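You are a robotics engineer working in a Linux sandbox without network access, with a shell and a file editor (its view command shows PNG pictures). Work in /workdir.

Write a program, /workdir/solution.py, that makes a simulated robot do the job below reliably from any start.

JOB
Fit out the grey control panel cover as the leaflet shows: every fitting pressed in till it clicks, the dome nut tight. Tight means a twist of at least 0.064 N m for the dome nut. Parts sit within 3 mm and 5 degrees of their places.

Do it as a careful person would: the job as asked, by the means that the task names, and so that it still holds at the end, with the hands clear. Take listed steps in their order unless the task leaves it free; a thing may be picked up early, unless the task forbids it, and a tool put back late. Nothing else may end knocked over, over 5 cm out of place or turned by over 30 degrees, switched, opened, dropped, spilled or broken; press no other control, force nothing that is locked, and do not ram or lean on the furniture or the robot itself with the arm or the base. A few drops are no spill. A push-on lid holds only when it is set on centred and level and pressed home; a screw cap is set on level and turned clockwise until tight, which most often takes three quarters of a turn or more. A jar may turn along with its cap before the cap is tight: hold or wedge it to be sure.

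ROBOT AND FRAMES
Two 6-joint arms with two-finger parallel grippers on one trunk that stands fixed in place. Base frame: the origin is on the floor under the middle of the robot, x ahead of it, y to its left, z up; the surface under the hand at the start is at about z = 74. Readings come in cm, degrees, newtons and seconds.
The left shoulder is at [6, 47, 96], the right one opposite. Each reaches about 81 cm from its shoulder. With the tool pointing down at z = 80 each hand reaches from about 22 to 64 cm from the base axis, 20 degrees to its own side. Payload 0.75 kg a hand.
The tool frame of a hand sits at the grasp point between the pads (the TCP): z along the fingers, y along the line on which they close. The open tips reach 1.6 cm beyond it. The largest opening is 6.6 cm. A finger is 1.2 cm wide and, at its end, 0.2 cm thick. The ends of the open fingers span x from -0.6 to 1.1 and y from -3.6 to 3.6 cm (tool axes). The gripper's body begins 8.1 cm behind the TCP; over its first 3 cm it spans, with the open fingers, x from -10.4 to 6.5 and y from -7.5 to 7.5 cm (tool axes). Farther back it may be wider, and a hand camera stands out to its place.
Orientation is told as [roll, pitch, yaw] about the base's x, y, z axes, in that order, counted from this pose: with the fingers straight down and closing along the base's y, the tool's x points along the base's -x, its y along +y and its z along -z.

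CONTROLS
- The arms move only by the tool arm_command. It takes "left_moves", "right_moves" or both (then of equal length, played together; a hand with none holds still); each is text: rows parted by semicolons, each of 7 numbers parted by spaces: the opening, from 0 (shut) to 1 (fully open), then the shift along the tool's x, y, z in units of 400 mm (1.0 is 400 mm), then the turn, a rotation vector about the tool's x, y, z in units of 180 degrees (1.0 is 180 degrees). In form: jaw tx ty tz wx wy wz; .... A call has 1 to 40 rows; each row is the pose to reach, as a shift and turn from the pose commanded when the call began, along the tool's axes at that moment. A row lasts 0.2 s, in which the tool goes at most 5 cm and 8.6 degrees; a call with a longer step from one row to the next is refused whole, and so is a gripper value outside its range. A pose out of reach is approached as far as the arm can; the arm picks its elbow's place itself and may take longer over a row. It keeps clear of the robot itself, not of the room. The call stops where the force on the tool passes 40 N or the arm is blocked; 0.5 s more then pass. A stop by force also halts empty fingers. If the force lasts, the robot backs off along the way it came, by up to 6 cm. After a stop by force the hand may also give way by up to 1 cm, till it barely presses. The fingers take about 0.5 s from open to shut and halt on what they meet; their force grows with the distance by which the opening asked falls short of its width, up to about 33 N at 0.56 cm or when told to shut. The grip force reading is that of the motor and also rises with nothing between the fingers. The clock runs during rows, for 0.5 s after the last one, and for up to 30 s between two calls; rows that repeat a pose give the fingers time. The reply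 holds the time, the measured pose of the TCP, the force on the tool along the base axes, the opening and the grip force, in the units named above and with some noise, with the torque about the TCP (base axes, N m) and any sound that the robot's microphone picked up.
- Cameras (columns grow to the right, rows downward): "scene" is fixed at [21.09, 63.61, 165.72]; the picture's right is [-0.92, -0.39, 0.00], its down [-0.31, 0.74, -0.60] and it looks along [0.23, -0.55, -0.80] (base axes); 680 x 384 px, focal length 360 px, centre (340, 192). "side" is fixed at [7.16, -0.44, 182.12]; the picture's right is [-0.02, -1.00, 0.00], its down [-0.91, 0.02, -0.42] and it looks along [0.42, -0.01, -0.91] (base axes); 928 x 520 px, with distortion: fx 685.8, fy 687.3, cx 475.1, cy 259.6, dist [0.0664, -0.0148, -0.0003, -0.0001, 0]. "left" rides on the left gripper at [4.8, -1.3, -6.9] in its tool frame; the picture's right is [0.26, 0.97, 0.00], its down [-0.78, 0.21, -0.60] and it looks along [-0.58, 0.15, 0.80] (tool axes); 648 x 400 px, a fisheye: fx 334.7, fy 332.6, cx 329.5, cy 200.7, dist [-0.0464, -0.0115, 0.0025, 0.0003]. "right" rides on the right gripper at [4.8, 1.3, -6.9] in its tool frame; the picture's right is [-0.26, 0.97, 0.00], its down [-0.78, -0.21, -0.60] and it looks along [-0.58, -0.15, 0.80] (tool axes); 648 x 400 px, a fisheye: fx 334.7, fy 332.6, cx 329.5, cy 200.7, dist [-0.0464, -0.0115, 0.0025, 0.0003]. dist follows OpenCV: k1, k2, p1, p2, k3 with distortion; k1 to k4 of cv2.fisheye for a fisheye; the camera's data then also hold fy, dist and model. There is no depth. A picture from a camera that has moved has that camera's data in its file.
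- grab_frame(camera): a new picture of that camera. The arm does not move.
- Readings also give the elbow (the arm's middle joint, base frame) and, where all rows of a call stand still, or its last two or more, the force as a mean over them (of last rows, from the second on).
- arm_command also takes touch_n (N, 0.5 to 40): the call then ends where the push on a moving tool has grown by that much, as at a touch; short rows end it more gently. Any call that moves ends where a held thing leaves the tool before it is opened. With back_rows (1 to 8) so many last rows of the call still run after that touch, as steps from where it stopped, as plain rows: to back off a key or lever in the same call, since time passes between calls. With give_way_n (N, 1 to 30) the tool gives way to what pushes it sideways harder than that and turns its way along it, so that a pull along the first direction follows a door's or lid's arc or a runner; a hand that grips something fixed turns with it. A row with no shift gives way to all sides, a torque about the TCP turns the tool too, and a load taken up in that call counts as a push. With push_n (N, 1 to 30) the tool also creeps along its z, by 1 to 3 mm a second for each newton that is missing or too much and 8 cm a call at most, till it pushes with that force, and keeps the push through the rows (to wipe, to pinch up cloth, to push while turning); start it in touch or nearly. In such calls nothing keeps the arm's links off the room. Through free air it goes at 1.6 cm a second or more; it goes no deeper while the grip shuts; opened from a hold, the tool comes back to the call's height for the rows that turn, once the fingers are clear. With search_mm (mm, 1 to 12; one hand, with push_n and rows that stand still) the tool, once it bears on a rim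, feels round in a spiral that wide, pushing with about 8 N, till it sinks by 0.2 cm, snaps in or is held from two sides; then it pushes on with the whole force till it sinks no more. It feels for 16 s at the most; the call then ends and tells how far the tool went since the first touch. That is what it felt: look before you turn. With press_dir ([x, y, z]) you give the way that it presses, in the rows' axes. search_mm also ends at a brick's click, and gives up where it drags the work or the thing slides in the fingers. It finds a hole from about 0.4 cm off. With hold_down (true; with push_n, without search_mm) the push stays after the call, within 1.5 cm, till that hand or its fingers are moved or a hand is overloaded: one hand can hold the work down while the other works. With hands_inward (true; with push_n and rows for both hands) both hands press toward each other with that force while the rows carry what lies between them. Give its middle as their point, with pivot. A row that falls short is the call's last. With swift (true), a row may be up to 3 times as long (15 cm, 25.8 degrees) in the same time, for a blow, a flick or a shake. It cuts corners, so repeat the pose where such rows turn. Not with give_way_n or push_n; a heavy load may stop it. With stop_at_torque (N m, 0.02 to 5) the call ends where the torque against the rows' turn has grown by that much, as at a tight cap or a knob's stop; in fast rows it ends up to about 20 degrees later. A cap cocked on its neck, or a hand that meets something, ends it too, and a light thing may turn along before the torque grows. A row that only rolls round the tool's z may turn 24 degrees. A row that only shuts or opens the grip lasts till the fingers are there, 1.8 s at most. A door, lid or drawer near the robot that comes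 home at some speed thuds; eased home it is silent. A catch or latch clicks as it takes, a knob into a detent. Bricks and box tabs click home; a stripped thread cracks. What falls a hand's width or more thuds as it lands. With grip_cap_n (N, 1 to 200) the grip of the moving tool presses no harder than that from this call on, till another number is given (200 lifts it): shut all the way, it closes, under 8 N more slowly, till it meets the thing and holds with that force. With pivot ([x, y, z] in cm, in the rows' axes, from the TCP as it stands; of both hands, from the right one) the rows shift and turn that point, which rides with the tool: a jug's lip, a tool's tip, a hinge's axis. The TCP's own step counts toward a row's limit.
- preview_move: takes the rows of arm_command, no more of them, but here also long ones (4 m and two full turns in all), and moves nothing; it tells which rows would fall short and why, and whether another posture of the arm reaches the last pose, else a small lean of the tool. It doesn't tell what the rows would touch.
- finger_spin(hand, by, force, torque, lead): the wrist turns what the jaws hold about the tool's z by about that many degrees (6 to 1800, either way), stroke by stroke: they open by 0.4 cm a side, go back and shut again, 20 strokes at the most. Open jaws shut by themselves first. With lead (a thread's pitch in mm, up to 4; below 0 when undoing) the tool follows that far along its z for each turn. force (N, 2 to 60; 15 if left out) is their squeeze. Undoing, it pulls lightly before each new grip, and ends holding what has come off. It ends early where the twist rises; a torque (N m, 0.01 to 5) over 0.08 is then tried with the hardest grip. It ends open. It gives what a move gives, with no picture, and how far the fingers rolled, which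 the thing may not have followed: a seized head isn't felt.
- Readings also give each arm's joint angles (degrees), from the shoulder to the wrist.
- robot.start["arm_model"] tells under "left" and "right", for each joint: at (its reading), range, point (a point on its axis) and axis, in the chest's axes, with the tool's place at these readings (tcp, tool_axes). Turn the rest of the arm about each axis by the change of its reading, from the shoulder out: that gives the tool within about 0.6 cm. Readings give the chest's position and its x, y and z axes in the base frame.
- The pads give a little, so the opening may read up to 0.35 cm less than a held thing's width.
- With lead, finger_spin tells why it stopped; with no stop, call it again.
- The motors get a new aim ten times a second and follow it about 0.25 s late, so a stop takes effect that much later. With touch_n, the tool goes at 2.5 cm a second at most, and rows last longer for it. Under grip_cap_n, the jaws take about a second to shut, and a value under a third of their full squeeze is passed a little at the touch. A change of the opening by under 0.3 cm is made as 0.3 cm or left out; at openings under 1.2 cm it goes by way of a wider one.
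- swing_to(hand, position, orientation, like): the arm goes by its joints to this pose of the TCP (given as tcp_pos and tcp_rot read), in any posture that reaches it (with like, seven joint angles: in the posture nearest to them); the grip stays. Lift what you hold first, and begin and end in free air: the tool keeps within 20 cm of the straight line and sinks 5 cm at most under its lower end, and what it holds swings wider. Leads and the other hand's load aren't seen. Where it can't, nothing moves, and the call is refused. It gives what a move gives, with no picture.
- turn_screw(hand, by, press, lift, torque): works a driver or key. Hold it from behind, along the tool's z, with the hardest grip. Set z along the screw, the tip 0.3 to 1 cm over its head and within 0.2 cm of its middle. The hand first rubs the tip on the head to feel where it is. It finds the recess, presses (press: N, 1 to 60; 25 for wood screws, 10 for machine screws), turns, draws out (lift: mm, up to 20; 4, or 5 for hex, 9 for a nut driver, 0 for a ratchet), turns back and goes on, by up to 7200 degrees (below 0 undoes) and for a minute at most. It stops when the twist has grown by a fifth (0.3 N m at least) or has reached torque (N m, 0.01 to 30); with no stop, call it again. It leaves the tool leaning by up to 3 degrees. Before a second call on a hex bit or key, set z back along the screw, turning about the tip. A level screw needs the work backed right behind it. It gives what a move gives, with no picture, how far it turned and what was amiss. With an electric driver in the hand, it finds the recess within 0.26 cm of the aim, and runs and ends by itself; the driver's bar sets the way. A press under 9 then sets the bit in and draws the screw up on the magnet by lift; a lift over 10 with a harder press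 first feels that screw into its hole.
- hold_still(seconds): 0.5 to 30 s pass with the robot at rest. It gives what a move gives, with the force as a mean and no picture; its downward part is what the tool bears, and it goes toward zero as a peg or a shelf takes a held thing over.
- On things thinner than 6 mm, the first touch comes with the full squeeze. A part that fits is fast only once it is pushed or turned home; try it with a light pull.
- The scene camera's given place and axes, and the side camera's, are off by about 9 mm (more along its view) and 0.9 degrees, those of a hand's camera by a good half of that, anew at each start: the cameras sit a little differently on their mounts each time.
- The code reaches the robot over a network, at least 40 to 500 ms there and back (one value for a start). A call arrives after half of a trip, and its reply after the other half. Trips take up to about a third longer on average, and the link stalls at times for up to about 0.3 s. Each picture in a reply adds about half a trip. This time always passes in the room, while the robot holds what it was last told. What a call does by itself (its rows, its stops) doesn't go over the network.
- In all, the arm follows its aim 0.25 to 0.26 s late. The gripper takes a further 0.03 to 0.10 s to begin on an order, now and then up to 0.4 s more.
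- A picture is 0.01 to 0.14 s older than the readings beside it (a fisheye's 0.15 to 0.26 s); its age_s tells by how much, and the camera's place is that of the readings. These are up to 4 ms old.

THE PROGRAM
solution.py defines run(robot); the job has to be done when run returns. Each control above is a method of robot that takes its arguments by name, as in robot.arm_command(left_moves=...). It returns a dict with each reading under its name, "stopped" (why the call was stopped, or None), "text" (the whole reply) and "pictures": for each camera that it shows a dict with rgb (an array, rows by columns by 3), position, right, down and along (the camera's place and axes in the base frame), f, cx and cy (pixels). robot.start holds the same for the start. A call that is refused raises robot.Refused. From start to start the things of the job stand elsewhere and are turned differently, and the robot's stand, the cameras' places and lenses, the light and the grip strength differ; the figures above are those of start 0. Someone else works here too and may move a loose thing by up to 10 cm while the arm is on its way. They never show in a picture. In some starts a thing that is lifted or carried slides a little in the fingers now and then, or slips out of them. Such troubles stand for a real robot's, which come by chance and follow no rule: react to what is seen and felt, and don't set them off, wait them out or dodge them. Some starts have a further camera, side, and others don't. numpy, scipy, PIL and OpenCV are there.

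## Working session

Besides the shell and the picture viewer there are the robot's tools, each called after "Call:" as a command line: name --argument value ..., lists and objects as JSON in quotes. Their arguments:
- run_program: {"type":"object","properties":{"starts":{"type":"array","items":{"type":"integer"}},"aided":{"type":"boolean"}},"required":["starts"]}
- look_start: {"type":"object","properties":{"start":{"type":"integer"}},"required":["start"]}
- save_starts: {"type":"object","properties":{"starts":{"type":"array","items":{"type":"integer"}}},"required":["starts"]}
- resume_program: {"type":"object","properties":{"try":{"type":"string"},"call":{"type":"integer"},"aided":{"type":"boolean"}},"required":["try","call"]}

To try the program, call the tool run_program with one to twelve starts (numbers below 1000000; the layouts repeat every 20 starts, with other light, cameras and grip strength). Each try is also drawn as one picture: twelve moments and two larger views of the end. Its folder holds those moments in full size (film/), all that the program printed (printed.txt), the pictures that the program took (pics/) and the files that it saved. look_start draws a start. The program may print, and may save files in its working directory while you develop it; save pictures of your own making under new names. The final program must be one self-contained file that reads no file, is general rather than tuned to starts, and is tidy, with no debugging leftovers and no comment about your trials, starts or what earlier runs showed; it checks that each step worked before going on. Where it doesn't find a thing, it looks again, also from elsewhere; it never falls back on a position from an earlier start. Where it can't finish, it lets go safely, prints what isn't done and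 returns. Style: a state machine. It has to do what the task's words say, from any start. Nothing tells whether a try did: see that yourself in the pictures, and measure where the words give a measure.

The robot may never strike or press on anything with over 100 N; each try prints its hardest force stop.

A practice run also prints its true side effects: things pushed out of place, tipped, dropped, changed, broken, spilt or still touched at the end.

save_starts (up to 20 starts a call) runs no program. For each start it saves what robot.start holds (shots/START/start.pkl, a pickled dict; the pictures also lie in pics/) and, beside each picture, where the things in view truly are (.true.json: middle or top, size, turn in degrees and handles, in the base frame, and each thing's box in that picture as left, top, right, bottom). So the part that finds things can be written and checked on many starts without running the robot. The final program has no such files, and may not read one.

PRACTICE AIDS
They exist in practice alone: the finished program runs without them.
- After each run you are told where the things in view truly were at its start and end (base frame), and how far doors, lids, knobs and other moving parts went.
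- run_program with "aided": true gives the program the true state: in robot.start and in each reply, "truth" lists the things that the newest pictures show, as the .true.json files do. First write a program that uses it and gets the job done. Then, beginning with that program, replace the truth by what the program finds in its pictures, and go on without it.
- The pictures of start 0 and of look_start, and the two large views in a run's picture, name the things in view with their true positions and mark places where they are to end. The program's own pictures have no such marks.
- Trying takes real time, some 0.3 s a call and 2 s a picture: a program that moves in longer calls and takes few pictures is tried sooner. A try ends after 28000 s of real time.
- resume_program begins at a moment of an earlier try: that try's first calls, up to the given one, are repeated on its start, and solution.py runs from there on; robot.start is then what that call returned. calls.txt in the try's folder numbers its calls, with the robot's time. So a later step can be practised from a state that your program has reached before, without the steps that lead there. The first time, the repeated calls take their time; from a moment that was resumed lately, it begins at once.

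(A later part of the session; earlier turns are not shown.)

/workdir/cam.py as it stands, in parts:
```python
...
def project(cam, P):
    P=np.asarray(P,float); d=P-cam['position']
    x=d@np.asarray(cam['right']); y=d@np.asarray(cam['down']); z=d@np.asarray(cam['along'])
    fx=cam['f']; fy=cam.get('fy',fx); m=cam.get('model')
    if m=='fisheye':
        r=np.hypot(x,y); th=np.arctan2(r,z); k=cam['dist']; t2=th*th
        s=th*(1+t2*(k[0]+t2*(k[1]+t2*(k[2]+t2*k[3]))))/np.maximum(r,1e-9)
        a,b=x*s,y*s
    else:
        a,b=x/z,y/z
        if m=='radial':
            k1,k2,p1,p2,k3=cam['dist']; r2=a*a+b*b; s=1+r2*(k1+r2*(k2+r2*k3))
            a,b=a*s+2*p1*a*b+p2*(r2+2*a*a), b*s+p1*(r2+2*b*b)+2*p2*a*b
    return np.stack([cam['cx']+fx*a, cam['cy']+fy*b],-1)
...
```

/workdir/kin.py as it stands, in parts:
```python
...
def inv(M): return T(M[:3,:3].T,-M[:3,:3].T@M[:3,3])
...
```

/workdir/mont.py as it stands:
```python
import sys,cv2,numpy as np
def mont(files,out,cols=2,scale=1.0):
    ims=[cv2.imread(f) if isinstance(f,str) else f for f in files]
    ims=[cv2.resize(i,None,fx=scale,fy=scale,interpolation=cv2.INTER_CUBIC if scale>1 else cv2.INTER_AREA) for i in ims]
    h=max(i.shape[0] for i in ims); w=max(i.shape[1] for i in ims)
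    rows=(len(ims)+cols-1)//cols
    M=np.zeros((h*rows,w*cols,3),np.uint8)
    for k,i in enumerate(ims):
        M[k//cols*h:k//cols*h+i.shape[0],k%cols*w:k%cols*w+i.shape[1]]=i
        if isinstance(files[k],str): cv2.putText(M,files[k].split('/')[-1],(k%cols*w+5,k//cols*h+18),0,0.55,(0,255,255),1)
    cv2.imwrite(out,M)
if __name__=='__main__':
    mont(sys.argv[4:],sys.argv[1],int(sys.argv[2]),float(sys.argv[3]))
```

View /workdir/v/m1.png

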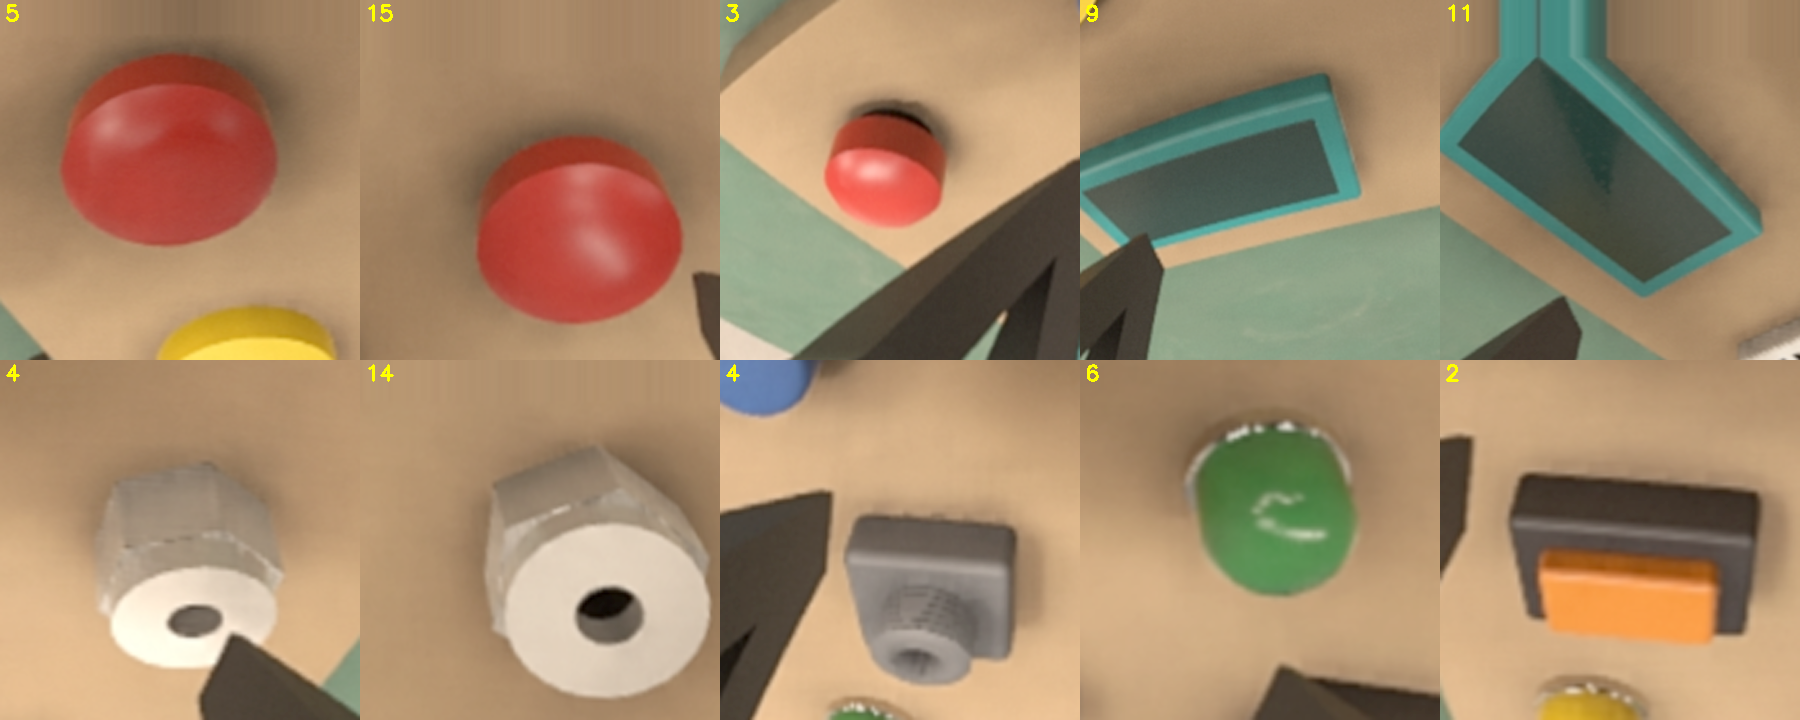

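```bash
mkdir -p /workdir/src; cd /workdir; cat > src/a_geom.py <<'EOF'
# ---------------------------------------------------------------- geometry
# Poses are 4 x 4 matrices; lengths are in cm and angles in degrees.

DOWN = np.diag([-1.0, 1.0, -1.0])           # tool axes at roll = pitch = yaw = 0


def turn(axis, angle):
    """Rotation matrix about the x (0), y (1) or z (2) axis."""
    c, s = math.cos(math.radians(angle)), math.sin(math.radians(angle))
    i, j = (axis + 1) % 3, (axis + 2) % 3
    m = np.eye(3)
    m[i, i], m[i, j], m[j, i], m[j, j] = c, -s, s, c
    return m


def frame(rotation=None, origin=(0.0, 0.0, 0.0)):
    m = np.eye(4)
    if rotation is not None:
        m[:3, :3] = rotation
    m[:3, 3] = origin
    return m


def shift(x=0.0, y=0.0, z=0.0):
    return frame(None, (x, y, z))


def level(x, y, z, yaw=0.0):
    return frame(turn(2, yaw), (x, y, z))


def inverse(m):
    return frame(m[:3, :3].T, -m[:3, :3].T @ m[:3, 3])


def apply(m, points):
    return np.asarray(points, float) @ m[:3, :3].T + m[:3, 3]


def to_twist(m):
    """Shift and rotation vector of a pose, as six numbers."""
    return np.r_[m[:3, 3], Rotation.from_matrix(m[:3, :3]).as_rotvec(degrees=True)]


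def from_twist(twist):
    return frame(Rotation.from_rotvec(twist[3:], degrees=True).as_matrix(), twist[:3])


def yaw_of(m):
    return math.degrees(math.atan2(m[1, 0] - m[0, 1], m[0, 0] + m[1, 1]))


def tilt_of(m):
    return math.degrees(math.acos(min(1.0, max(-1.0, m[2, 2]))))


def wrap(angle, period=360.0):
    return (angle + period / 2) % period - period / 2
EOF
cat > src/c_vision.py <<'EOF'
# ------------------------------------------------------------------ vision
# A body is a list of convex patches with a pose in the camera's frame. Its
# outlines are drawn, the matching colour steps are sought across them in the
# picture, and the pose is bent until both agree.

HIDDEN = -1                                  # label of pixels that tell nothing


class Picture:
    def __init__(self, data):
        self.data = data
        self.rgb = data["rgb"].astype(np.float32)
        self.height, self.width = self.rgb.shape[:2]
        axes = np.column_stack([data["right"], data["down"], data["along"]])
        self.pose = frame(Rotation.from_matrix(axes).as_matrix(), data["position"])
        self.fisheye = data.get("model") == "fisheye"
        self.focal = np.array([data["f"], data.get("fy", data["f"])])
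        self.centre = np.array([data["cx"], data["cy"]]) - 0.5
        self.gain = np.ones(3)               # colour cast and exposure
        self._blurred = {}

    def blurred(self, sigma):
        if sigma not in self._blurred:
            self._blurred[sigma] = cv2.GaussianBlur(self.rgb, (0, 0), sigma)
        return self._blurred[sigma]

    def project(self, points):
        """Pixels of points given in the camera's frame."""
        xy, z = points[..., :2], points[..., 2]
        k = self.data.get("dist")
        if self.fisheye:
            r = np.maximum(np.hypot(xy[..., 0], xy[..., 1]), 1e-9)
            a = np.minimum(np.arctan2(r, z), 1.9)
            a2 = a * a
            xy = xy * (a * (1 + a2 * (k[0] + a2 * (k[1] + a2 * (k[2] + a2 * k[3])))) / r)[..., None]
        else:
            xy = xy / np.maximum(z, 1.0)[..., None]
            if k is not None:
                r2 = np.minimum((xy * xy).sum(-1), 1.5)
                xy = xy * (1 + r2 * (k[0] + r2 * (k[1] + r2 * k[4])))[..., None]
        return self.centre + self.focal * xy

    def blank_labels(self):
        labels = np.zeros((self.height, self.width), np.int16)
        return labels

    def inside(self, pixels, margin=3):
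        ok = ((pixels >= margin) & (pixels <= (self.width - 1 - margin, self.height - 1 - margin))).all(-1)
        if self.fisheye:
            ok &= np.linalg.norm(pixels - self.centre, axis=-1) < 0.98 * self.focal[0]
        return ok


def sample(image, pixels):
    pixels = pixels.astype(np.float32)
    return cv2.remap(image, pixels[..., 0], pixels[..., 1], cv2.INTER_LINEAR,
                     borderMode=cv2.BORDER_REPLICATE)


def outline(points, eye, spacing):
    """Points along the outline of a convex patch as seen from the eye, with
    the two corners and the fraction that each is interpolated from."""
    rays = points - eye
    flat = rays[:, :2] / np.maximum(np.abs(rays[:, 2:]), 0.05)
    first = cv2.convexHull(flat.astype(np.float32), returnPoints=False)[:, 0]
    second = np.roll(first, -1)
    unit = rays / np.linalg.norm(rays, axis=1)[:, None]
    count = np.ceil(np.linalg.norm(unit[second] - unit[first], axis=1) / spacing).astype(int).clip(1)
    side = np.repeat(np.arange(len(first)), count)
    fraction = (np.arange(len(side)) - (np.cumsum(count) - count)[side]) / count[side]
    return first[side], second[side], fraction


class Drawing:
    """The bodies as the camera should see them: a label for each pixel and
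    points along each visible edge. Later bodies cover earlier ones."""

    def __init__(self, picture, bodies, masks=(), spacing=5.0):
        self.picture, self.labels = picture, picture.blank_labels()
        self.patches, self.owners = [Patch(None, "table")], [-1]
        rims = []
        for index, (patches, pose) in enumerate(bodies):
            eye = inverse(pose)[:3, 3]
            for patch in patches:
                label, fills = len(self.patches), []
                self.patches.append(patch)
                self.owners.append(index)
                for number, points in enumerate(patch.shapes):
                    i, j, f = outline(points, eye, spacing / picture.focal[0])
                    rim = points[i] + (points[j] - points[i]) * f[:, None]
                    pixels = picture.project(apply(pose, rim))
                    fills.append(np.round(pixels * 8).astype(np.int32))
                    rims.append((label, rim, pixels, np.column_stack([np.full(len(i), number), i, j, f])))
                self._fill(fills, label)
        for polygon, margin in masks:
            polygon = np.round(polygon * 8).astype(np.int32)
            cv2.fillPoly(self.labels, [polygon], HIDDEN, shift=3)
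            cv2.polylines(self.labels, [polygon], True, HIDDEN, 2 * margin + 1, shift=3)
        self._find_edges(rims)

    def _fill(self, polygons, label):
        """Paints where all the polygons overlap: a bore shows its depth only
        where both of its ends line up."""
        if len(polygons) == 1:
            cv2.fillPoly(self.labels, polygons, label, shift=3)
            return
        count = np.zeros(self.labels.shape, np.uint8)
        for polygon in polygons:
            count += cv2.fillPoly(np.zeros_like(count), [polygon], 1, shift=3)
        self.labels[count == len(polygons)] = label

    def label_at(self, pixels):
        at = np.round(pixels).astype(int)
        return self.labels[at[:, 1].clip(0, self.picture.height - 1), at[:, 0].clip(0, self.picture.width - 1)]

    def _find_edges(self, rims):
        label = np.concatenate([np.full(len(r[1]), r[0]) for r in rims])
        start = np.concatenate([r[2] for r in rims])
        along = np.concatenate([np.roll(r[2], -1, 0) - r[2] for r in rims])
        middle = np.concatenate([(r[1] + np.roll(r[1], -1, 0)) / 2 for r in rims])
        centre = np.concatenate([np.broadcast_to(r[2].mean(0), r[2].shape) for r in rims])
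        source = np.concatenate([r[3] for r in rims])
        pixels = start + along / 2
        length = np.linalg.norm(along, axis=1)
        normal = along[:, ::-1] * (1, -1) / np.maximum(length, 1e-6)[:, None]
        normal *= np.sign(((pixels - centre) * normal).sum(1))[:, None]
        inner, outer = self.label_at(pixels - 1.7 * normal), self.label_at(pixels + 1.7 * normal)
        colours = np.array([COLOURS[p.colour] for p in self.patches], float)
        step = colours[label] - colours[outer]
        trust = np.array([p.trust for p in self.patches])[label] * np.minimum(length / 5.0, 1.0)
        keep = ((inner == label) & (outer != label) & (outer != HIDDEN) & (outer < label) & (trust > 0)
                & (self.label_at(pixels + 4 * normal) != HIDDEN)
                & (np.linalg.norm(step, axis=1) > 28) & self.picture.inside(pixels))
        self.points, self.pixels, self.normal = middle[keep], pixels[keep], normal[keep]
        self.label, self.step, self.trust = label[keep], step[keep], trust[keep]
        self.owner = np.array(self.owners)[self.label]
        self.source, self.outer = source[keep], outer[keep]

    def seek(self, reach):
        """How far outward of each edge point the picture shows the expected
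        colour step (px), and how clearly (0 to 1)."""
        offsets = np.arange(-reach - 2, reach + 2.01, 0.5)
        if not len(self.pixels):
            return np.zeros(0), np.zeros(0)
        line = self.pixels[:, None] + offsets[None, :, None] * self.normal[:, None]
        values = sample(self.picture.blurred(0.6), line) / self.picture.gain
        size = np.linalg.norm(self.step, axis=1)[:, None]
        change = values[:, :-4] - values[:, 4:]
        slope = np.einsum("nkc,nc->nk", change, self.step / size)
        agree = slope / (np.linalg.norm(change, axis=2) + 3.0)
        score = np.clip(slope / size, 0, None) * np.clip(agree, 0, 1) ** 2
        offsets = offsets[2:-2]
        peak = (score[:, 1:-1] >= score[:, :-2]) & (score[:, 1:-1] > score[:, 2:])
        merit = np.minimum(score[:, 1:-1], 0.5) * peak * (1 - 0.5 * (offsets[1:-1] / (reach + 1)) ** 2)
        best = merit.argmax(1) + 1
        rows = np.arange(len(best))
        a, b, c = score[rows, best - 1], score[rows, best], score[rows, best + 1]
        found = offsets[best] + 0.25 * np.clip((a - c) / np.minimum(a - 2 * b + c, -1e-6), -1, 1)
        clarity = np.clip((b - 0.06) / 0.2, 0, 1) * (merit[rows, best - 1] > 0)
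        return found, clarity

    def best_offset(self, chosen, reach):
        """The shift in the picture (px) that lays the chosen edges best on it."""
        index = np.flatnonzero(chosen)
        index = index[::1 + len(index) // 400]
        image = self.picture.blurred(2.0) / self.picture.gain.astype(np.float32)
        dx, dy = (cv2.Sobel(image, cv2.CV_32F, *d, scale=-0.125) for d in ((1, 0), (0, 1)))
        grid = np.arange(-reach, reach + 1, 3)
        moves = np.stack(np.meshgrid(grid, grid), -1).reshape(-1, 2)
        at = self.pixels[index, None] + moves
        normal, step = self.normal[index].astype(np.float32), self.step[index].astype(np.float32)
        change = sample(dx, at) * normal[:, 0, None, None] + sample(dy, at) * normal[:, 1, None, None]
        size = np.linalg.norm(step, axis=1)[:, None]
        slope = np.einsum("nkc,nc->nk", change, step / size)
        agree = np.clip(slope / (np.linalg.norm(change, axis=2) + 0.7), 0, 1)
        score = np.clip(slope / size, 0, 0.1) * agree ** 2
        total = self.trust[index] @ score * (1 - 0.1 * (moves ** 2).sum(1) / reach ** 2)
        return moves[total.argmax()]

    def measure_gain(self):
        """Sets the picture's colour gain from its large, plain faces."""
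        labels = self.labels[::6, ::6]
        plain = np.array([p.colour in ("cover", "board") for p in self.patches] + [False])[labels]
        if plain.sum() > 40:
            colours = np.array([COLOURS[p.colour] for p in self.patches], float)
            ratio = self.picture.rgb[::6, ::6][plain] / colours[labels[plain]]
            self.picture.gain = np.clip(np.median(ratio, axis=0), 0.4, 1.6)


def pixel_jacobian(picture, points, normal, pivot):
    """How far each point moves along its normal (px) for a small twist about
    the pivot frame; the points and the pivot are in the camera's frame."""
    base = picture.project(points)
    slope = np.stack([((picture.project(points + 1e-3 * axis) - base) * normal).sum(1) * 1e3
                      for axis in pivot[:3, :3].T], 1)
    local = apply(inverse(pivot), points)
    return np.hstack([slope, np.cross(local, slope) * math.pi / 180])


def fit(picture, bodies, moving, pivot, spread, masks=(), reaches=(10, 5, 3, 2), coarse=0):
    """Moves the bodies numbered in `moving` as one until they match the picture.

    `spread` is how far they are thought to be off, as a twist about `pivot`.
    Returns the motion (camera frame), the standard errors of that twist and
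    the final drawing, whose `matched` tells which edge points were confirmed.
    """
    motion, weight = np.eye(4), np.diag(1 / np.asarray(spread, float) ** 2)
    information = weight

    def draw():
        moved = [(p, motion @ pose if i in moving else pose) for i, (p, pose) in enumerate(bodies)]
        result = Drawing(picture, moved, masks)
        result.chosen = np.isin(result.owner, moving)
        poses = np.array([pose for _, pose in moved])[result.owner]
        result.seen = np.einsum("nij,nj->ni", poses[:, :3, :3], result.points) + poses[:, :3, 3]
        return result

    def solve(jacobian, offset, trust, scale):
        prior = to_twist(inverse(pivot) @ motion @ pivot)
        twist = np.zeros(6)
        for soften in (4.0, 2.0, 1.0, 1.0):
            w = trust / (1 + ((offset - jacobian @ twist) / (scale * soften)) ** 2) ** 2
            normal_matrix = (jacobian.T * w) @ jacobian / 4.0 + weight
            twist = np.linalg.solve(normal_matrix, (jacobian.T * w) @ offset / 4.0 - weight @ prior)
        return pivot @ from_twist(prior + twist) @ inverse(pivot), normal_matrix

    drawing = draw()
    drawing.measure_gain()
    if coarse and drawing.chosen.sum() > 8:
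        use = drawing.chosen
        jacobian = pixel_jacobian(picture, drawing.seen[use], drawing.normal[use], pivot)
        offset = drawing.normal[use] @ drawing.best_offset(use, coarse)
        motion, _ = solve(jacobian, offset, drawing.trust[use] * 0.1, 30.0)
        drawing = draw()
        drawing.measure_gain()
    for reach in reaches:
        use = drawing.chosen
        if use.sum() > 5:
            offset, clarity = drawing.seek(reach)
            jacobian = pixel_jacobian(picture, drawing.seen[use], drawing.normal[use], pivot)
            motion, information = solve(jacobian, offset[use], (drawing.trust * clarity)[use], 0.7 + 0.25 * reach)
            drawing = draw()
    drawing.offset, drawing.clarity = drawing.seek(3)
    drawing.matched = (np.abs(drawing.offset) < 1.6) & (drawing.clarity > 0.3)
    return motion, np.sqrt(np.diag(np.linalg.inv(information))), drawing
EOF
cat > pmodel.py <<'EOF'
# parametric model for offline measuring
import numpy as np, cv2, math
from scipy.spatial.transform import Rotation
exec(open('/workdir/src/a_geom.py').read())
class Patch:
    def __init__(s,shapes,colour,trust=1.0): s.shapes=shapes; s.colour=colour; s.trust=trust
COLOURS={'table':(95,120,88),'cover':(215,195,175),'skirt':(140,125,112),'board':(195,150,105),'board side':(110,80,50),'dark':(45,28,15),
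 'blue':(70,105,170),'blue side':(45,72,125),'white':(245,228,210),'white side':(160,142,125),'black':(50,45,45),'black side':(35,30,28),
 'red':(200,45,40),'red side':(150,35,25),'yellow':(235,190,40),'yellow side':(175,130,15),'green':(50,135,55),'orange':(240,125,50),'orange side':(170,80,25),
 'grey':(105,98,95),'grey side':(75,68,65),'teal':(50,135,125),'teal side':(35,100,90),'glass':(45,55,50),'steel':(240,222,205),'steel side':(150,130,110),'finger':(35,32,28)}
exec(open('/workdir/src/c_vision.py').read())
def disc(z,r,n=28,ph=0):
    a=np.linspace(0,2*np.pi,n,endpoint=False)+ph; r=r*(1+(np.pi/n)**2/3 if n>8 else 1); return np.column_stack([r*np.cos(a),r*np.sin(a),np.full(n,z)])
def rect(z,a,b,c=0.0):
    if c==0: return np.array([[a,b,z],[-a,b,z],[-a,-b,z],[a,-b,z]],float)
    out=[]
    for k,(sx,sy) in enumerate(((1,1),(-1,1),(-1,-1),(1,-1))):
        for t in np.linspace(0,np.pi/2,5 if c>0.5 else 3)+k*np.pi/2: out.append([sx*(a-c)+c*np.cos(t),sy*(b-c)+c*np.sin(t),z])
    return np.array(out)
def at(p,z): q=p.copy(); q[:,2]=z; return q
def block(top,z0,col,tr=1.0): return [Patch([np.vstack([top,at(top,z0)])],col+' side',0.6*tr),Patch([top],col,tr)]
def bore(top,z0,col='dark',tr=1.0): return [Patch([top,at(top,z0)],col,tr)]
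P0=dict(rv_r=.8,rv_h=1.2,gm_r=1.35,gm_h=1.2,gm_i=.5,lp_r=.93,lp_h=1.2,lp_t=1.8,ky_a=1.2,ky_b=1.6,ky_h=1.2,kc_a=.75,kc_b=1.15,kc_h=1.5,
 gl_a=1.3,gl_h=1.1,gl_r=.78,gl_t=2.1,gl_i=.4,gr_a=2.0,gr_b=2.8,gr_h=1.2,gs_a=1.3,gs_b=2.1,gs_w=.15,bz_a=2.8,bz_b=4.5,bz_h=1.2,bi_a=1.65,bi_b=3.3,
 co_r=2.2,co_h=1.1,co_i=.9,st_r=1.65,st_z=.5,st_h=1.6,st_t=1.9,ds_a=2.1,ds_b=3.8,ds_h=1.0,dg_a=1.55,dg_b=3.25,nt_R=1.4,nt_h=1.5,nt_r=1.2,nt_t=2.1,nt_i=.37,nt_ph=0.0,
 L_x0=-20.3,L_x1=3.7,L_y0=-4.0,L_y1=16.5,R_x0=-20.3,R_x1=3.7,R_y0=-16.5,R_y1=4.0,b_c=1.0,nut_x=-15.3,nut_y=12.6,stop_x=-15.3,stop_y=-12.5,disp_x=0.0,disp_y=-10.5,
 c_a=10.5,c_b=17.5,c_c=2.0,c_t=.3,h_rx=7.9,h_ry=15.0,h_rr=.45,h_gx=5.44,h_gy=9.6,h_ga=1.6,h_gb=2.4,h_dx=5.44,h_da=2.17,h_db=3.95,h_mx=0.0,h_my=13.6,h_mr=.95,h_lx=-.6,h_ly=4.55,h_lr=.75,
 h_nx=-5.25,h_ny=9.05,h_na=.9,h_kx=-6.25,h_ky=2.6,h_ka=.85,h_kb=1.25,h_cx=-5.25,h_cy=-9.1,h_cr=1.35)
def dome(r,z0,h,t):
    return np.vstack([disc(z0,r)]+[disc(h+(t-h)*np.sin(a),r*np.cos(a)) for a in np.radians([0,20,40,60,78])])
def part(kind,p,col=None):
    g=lambda *k:[p[x] for x in k]
    if kind=='rivet': return block(disc(p['rv_h'],p['rv_r']),0,'blue')
    if kind=='grommet': return block(disc(p['gm_h'],p['gm_r']),0,'black')
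    if kind=='lamp': return [Patch([dome(p['lp_r'],0.3,p['lp_h'],p['lp_t'])],col)]
    if kind=='key': return block(rect(*g('ky_h','ky_a','ky_b'),.12),0,'black')+block(rect(*g('kc_h','kc_a','kc_b'),.1),p['ky_h'],'orange')
    if kind=='gland': return block(rect(*g('gl_h','gl_a','gl_a'),.15),0,'grey')+block(disc(*g('gl_t','gl_r')),p['gl_h'],'grey',.5)+[Patch([disc(*g('gl_t','gl_i'))],'black side',.3)]
    if kind=='grille': return block(rect(*g('gr_h','gr_a','gr_b'),.1),0,'white')+[Patch([rect(p['gr_h'],p['gs_w'],p['gs_b'])+(k*(p['gs_a']-p['gs_w'])/2,0,0)],'black side',.5) for k in (-2,-1,0,1,2)]
    if kind=='bezel': return block(rect(*g('bz_h','bz_a','bz_b'),.3),0,'black')+bore(rect(*g('bz_h','bi_a','bi_b')),-.8,'board side')
    if kind=='collar': return block(disc(*g('co_h','co_r')),0,'yellow')+[Patch([disc(*g('co_h','co_i'))],'yellow side')]+bore(disc(*g('co_h','co_i')),-.6)
    if kind=='stop': return [Patch([np.vstack([disc(p['st_z'],p['st_r']),disc(p['st_h'],p['st_r'])])],'red side'),Patch([np.vstack([disc(p['st_h'],p['st_r']),disc(p['st_h']+.75*(p['st_t']-p['st_h']),.5*p['st_r'])])],'red')]
    if kind=='display': return block(rect(*g('ds_h','ds_a','ds_b'),.15),0,'teal')+[Patch([rect(*g('ds_h','dg_a','dg_b'))],'glass')]
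    if kind=='nut': return [Patch([np.vstack([disc(0,p['nt_R'],6,p['nt_ph']),disc(p['nt_h'],p['nt_R'],6,p['nt_ph']),disc(p['nt_t'],p['nt_r'])])],'steel side',.5),Patch([disc(*g('nt_t','nt_r'))],'steel'),Patch([disc(*g('nt_t','nt_i'))],'board side')]
def moved(patches,x,y): return [Patch([s+(x,y,0) for s in q.shapes],q.colour,q.trust) for q in patches]
def board(side,p,eye=None):
    s=side[0].upper(); x0,x1,y0,y1=[p[s+k] for k in ('_x0','_x1','_y0','_y1')]
    out=moved(block(rect(0,(x1-x0)/2,(y1-y0)/2,p['b_c']),-2,'board',.5),(x0+x1)/2,(y0+y1)/2)
    if side=='left': L=[('grille',0,0),('bezel',0,10.5),('lamp',-7,-1.5,'yellow'),('lamp',-7,4,'green'),('grommet',-7,11),('key',-12.3,-.5),('gland',-12.7,6),('rivet',-17.3,-1),('rivet',-17.5,4),('nut',p['nut_x'],p['nut_y'])]
    else: L=[('grille',0,0),('display',p['disp_x'],p['disp_y']),('lamp',-7,1.5,'red'),('grommet',-7,-4.5),('collar',-8,-12.2),('key',-12.3,.5),('stop',p['stop_x'],p['stop_y']),('rivet',-17.3,1),('rivet',-17.3,-4)]
    if eye is not None: L.sort(key=lambda e:-round(np.hypot(round(e[1])-eye[0],round(e[2])-eye[1]),3))
    for e in L: out+=moved(part(e[0],p,*e[3:]),e[1],e[2])
    return out
def cover(p):
    out=[Patch([rect(0,p['c_a'],p['c_b'],p['c_c'])],'cover',.2)]; t=-p['c_t']
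    def h(top,x,y): out.extend(moved(bore(top,t),x,y))
    for s in (1,-1):
        for sx in (1,-1): h(disc(0,p['h_rr']),sx*p['h_rx'],s*p['h_ry'])
        h(rect(0,p['h_ga'],p['h_gb']),p['h_gx'],s*p['h_gy']); h(disc(0,p['h_mr']),p['h_mx'],s*p['h_my']); h(disc(0,p['h_lr']),p['h_lx'],s*p['h_ly']); h(rect(0,p['h_ka'],p['h_kb']),p['h_kx'],s*p['h_ky'])
    h(disc(0,p['h_lr']),p['h_lx'],0); h(rect(0,p['h_da'],p['h_db']),p['h_dx'],0); h(rect(0,p['h_na'],p['h_na']),p['h_nx'],p['h_ny']); h(disc(0,p['h_cr']),p['h_cx'],p['h_cy'])
    return out
FM={'left':[[(212,116),(212,152),(105,400),(0,400),(0,174),(100,138)],[(433,168),(418,198),(440,400),(648,400),(648,310),(580,286)]]}
FM['right']=[[(657-x,y) for x,y in poly] for poly in FM['left']]
def crude_masks(h): return [(np.array(p,float),8) for p in FM[h]]
def overlay(dr,scale=1.5):
    im=cv2.resize(dr.picture.data['rgb'][:,:,::-1],None,fx=scale,fy=scale,interpolation=cv2.INTER_CUBIC).copy()
    m=getattr(dr,'matched',np.ones(len(dr.pixels),bool))
    for p,ok in zip(dr.pixels,m): cv2.circle(im,tuple(np.round(((p+.5)*scale-.5)*8).astype(int)),8,(0,255,0) if ok else (0,0,255),-1,cv2.LINE_AA,3)
    return im
EOF
cat > fit0.py <<'EOF'
from pmodel import *
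import pickle,time
from mont import mont
from kin import pose as rpose
np.set_printoptions(precision=2,suppress=True,linewidth=200)
L=pickle.load(open('runs/005_start0/log.pkl','rb'))
G=[e for e in L if e[0]=='grab']
W={'left':level(58.4,35.9,76,0),'right':level(59.4,-27,76,1),'cover':level(53,4.3,78.0,0)}
ims=[];out=[]
for k,e in enumerate(G[:32]):
    h=e[1]; pic=Picture(e[2]['pictures'][h]); name=h if e[4]=='board' else 'cover'
    C=inverse(pic.pose); ps=C@W[name]; tcp=C@rpose(e[3],h); piv=frame(C[:3,:3],tcp[:3,3])
    eye=inverse(ps)[:3,3]
    pat=cover(P0) if name=='cover' else board(name,P0,eye)
    t=time.time()
    mo,sd,dr=fit(pic,[(pat,ps)],[0],piv,[1,1,1,4,4,4],crude_masks(h),reaches=(14,10,7,5,3,2),coarse=45)
    print(k,h,name,'%.2f'%(time.time()-t),-to_twist(inverse(piv)@mo@piv),sd,len(dr.pixels),'%.2f'%dr.matched.mean(),pic.gain)
    ims.append(overlay(dr,1.0)); out.append((h,name,pic.data,mo@ps))
pickle.dump(out,open('views0.pkl','wb'))
mont([ims[i] for i in (0,4,20,1,5,23,24,27,29)],'v/m1.png',3,1.0)
EOF
python3 fit0.py
```

```text
0 left left 0.10 [-0.22  0.46 -0.33  4.81  0.45 -4.98] [0.04 0.07 0.06 0.25 0.22 0.13] 682 0.71 [0.87 0.87 0.85]
1 right right 0.10 [ 0.1   0.48  0.6   0.53 -2.75  0.6 ] [0.07 0.12 0.07 0.39 0.28 0.21] 662 0.63 [0.85 0.84 0.8 ]
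2 left left 0.11 [ 0.17 -0.39  0.08  4.71  1.13 -3.8 ] [0.03 0.02 0.03 0.2  0.15 0.19] 785 0.36 [0.8  0.78 0.75]
3 right right 0.09 [-0.73  1.41  0.78  2.1  -1.38  1.98] [0.03 0.02 0.04 0.18 0.14 0.14] 692 0.45 [0.87 0.87 0.85]
4 left left 0.10 [-0.37 -0.43 -0.23  2.4   1.87 -7.01] [0.05 0.04 0.04 0.27 0.17 0.19] 622 0.38 [0.83 0.81 0.79]
5 right right 0.09 [-0.08  0.82  0.67  1.28 -2.19  4.12] [0.04 0.07 0.05 0.32 0.19 0.3 ] 548 0.41 [0.88 0.87 0.83]
6 left left 0.11 [-0.15  0.07 -0.72 -2.18 -3.03 -4.6 ] [0.04 0.04 0.04 0.39 0.24 0.24] 668 0.25 [0.76 0.77 0.72]
7 right right 0.09 [-0.46  1.14  0.89  1.43 -2.    1.93] [0.04 0.03 0.04 0.19 0.24 0.21] 616 0.62 [0.86 0.85 0.81]
8 left left 0.09 [-0.06 -0.25  0.18  0.21 -0.11 -4.67] [0.04 0.03 0.03 0.23 0.39 0.26] 523 0.26 [0.8  0.79 0.76]
9 right right 0.10 [-0.33  0.9   0.9   0.6  -2.07  1.12] [0.03 0.04 0.02 0.18 0.28 0.17] 675 0.62 [0.75 0.75 0.7 ]
10 left left 0.11 [-0.32  0.02 -0.53  3.1   0.01 -3.6 ] [0.03 0.04 0.02 0.2  0.18 0.18] 679 0.38 [0.92 0.91 0.89]
11 right right 0.10 [-0.67  0.39  0.63 -2.3  -2.25 -1.57] [0.03 0.03 0.04 0.29 0.36 0.18] 674 0.53 [0.77 0.76 0.73]
12 left left 0.09 [-0.16 -0.58 -0.75  2.79  1.97 -6.85] [0.01 0.02 0.02 0.23 0.2  0.12] 511 0.49 [0.85 0.83 0.8 ]
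13 right right 0.09 [-0.41 -0.08  0.53 -0.06 -2.55  0.22] [0.02 0.03 0.02 0.33 0.22 0.18] 519 0.47 [0.82 0.79 0.76]
14 left left 0.10 [-0.84 -0.3  -0.09  3.36  2.34 -5.2 ] [0.02 0.02 0.05 0.2  0.18 0.2 ] 652 0.39 [0.84 0.82 0.79]
15 right right 0.10 [-0.64 -0.28  0.53 -1.42 -2.36 -0.19] [0.05 0.03 0.06 0.21 0.24 0.2 ] 666 0.42 [0.77 0.74 0.72]
16 left left 0.10 [ 0.4   0.36 -0.22  3.45  0.84 -5.92] [0.03 0.06 0.05 0.39 0.21 0.14] 610 0.67 [0.93 0.92 0.89]
17 right right 0.09 [-0.36  0.3   0.64  1.26 -2.46  0.77] [0.04 0.05 0.06 0.29 0.25 0.16] 607 0.62 [0.84 0.83 0.8 ]
18 left left 0.10 [ 0.44 -0.37  0.11  6.85  2.57 -5.96] [0.04 0.05 0.03 0.33 0.26 0.14] 733 0.53 [0.99 0.99 0.96]
19 right right 0.10 [ 0.28  0.27  0.69 -2.79  0.85  2.29] [0.05 0.06 0.05 0.43 0.25 0.2 ] 697 0.46 [0.78 0.77 0.73]
20 left left 0.11 [ 0.93 -0.6   0.13  4.62  0.67 -5.46] [0.03 0.03 0.02 0.21 0.22 0.09] 815 0.68 [0.88 0.87 0.85]
21 right right 0.10 [-0.8   0.56  0.59  2.09 -1.36  2.31] [0.04 0.05 0.03 0.27 0.25 0.1 ] 731 0.69 [0.89 0.89 0.87]
22 left left 0.10 [ 0.51  0.25 -0.17  1.06  0.53 -1.72] [0.05 0.09 0.07 0.58 0.48 0.23] 608 0.33 [0.87 0.85 0.82]
23 right right 0.08 [-0.31  1.46  0.   -4.46  2.09  3.19] [0.05 0.04 0.04 0.36 0.54 0.15] 563 0.31 [0.83 0.82 0.8 ]
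24 left cover 0.12 [ 0.31 -1.04 -1.35  0.35  2.2  -4.29] [0.06 0.08 0.04 0.91 0.8  0.12] 679 0.27 [0.95 0.94 0.92]
25 right cover 0.12 [-1.28 -0.4  -0.31  1.14 -1.92  2.29] [0.07 0.03 0.08 0.19 0.31 0.1 ] 799 0.73 [1.   1.01 1.  ]
26 left cover 0.11 [-0.02 -1.86 -0.92  5.6  -2.73 -4.39] [0.02 0.01 0.02 0.1  0.18 0.07] 516 0.91 [0.88 0.88 0.86]
27 left cover 0.11 [ 0.1  -1.11  0.08 -8.07 -7.02 -2.29] [0.06 0.03 0.06 0.26 0.79 0.32] 566 0.18 [1.11 1.11 1.09]
28 left cover 0.12 [ 0.07 -1.7  -1.05  5.74 -2.73 -4.22] [0.05 0.03 0.03 0.15 0.27 0.07] 901 0.87 [1.01 1.01 0.99]
29 right cover 0.12 [-1.33 -0.33 -0.39  1.01 -1.31  2.59] [0.02 0.01 0.02 0.11 0.22 0.06] 732 0.85 [0.91 0.91 0.9 ]
30 right cover 0.10 [-1.54 -0.28 -0.77  1.08 -4.55  2.73] [0.02 0.01 0.04 0.16 0.41 0.08] 461 0.71 [1.01 1.02 1.02]
31 right cover 0.11 [-1.26 -0.41 -0.38  1.24 -1.68  2.43] [0.06 0.04 0.05 0.16 0.3  0.08] 830 0.88 [1.02 1.03 1.02]
```

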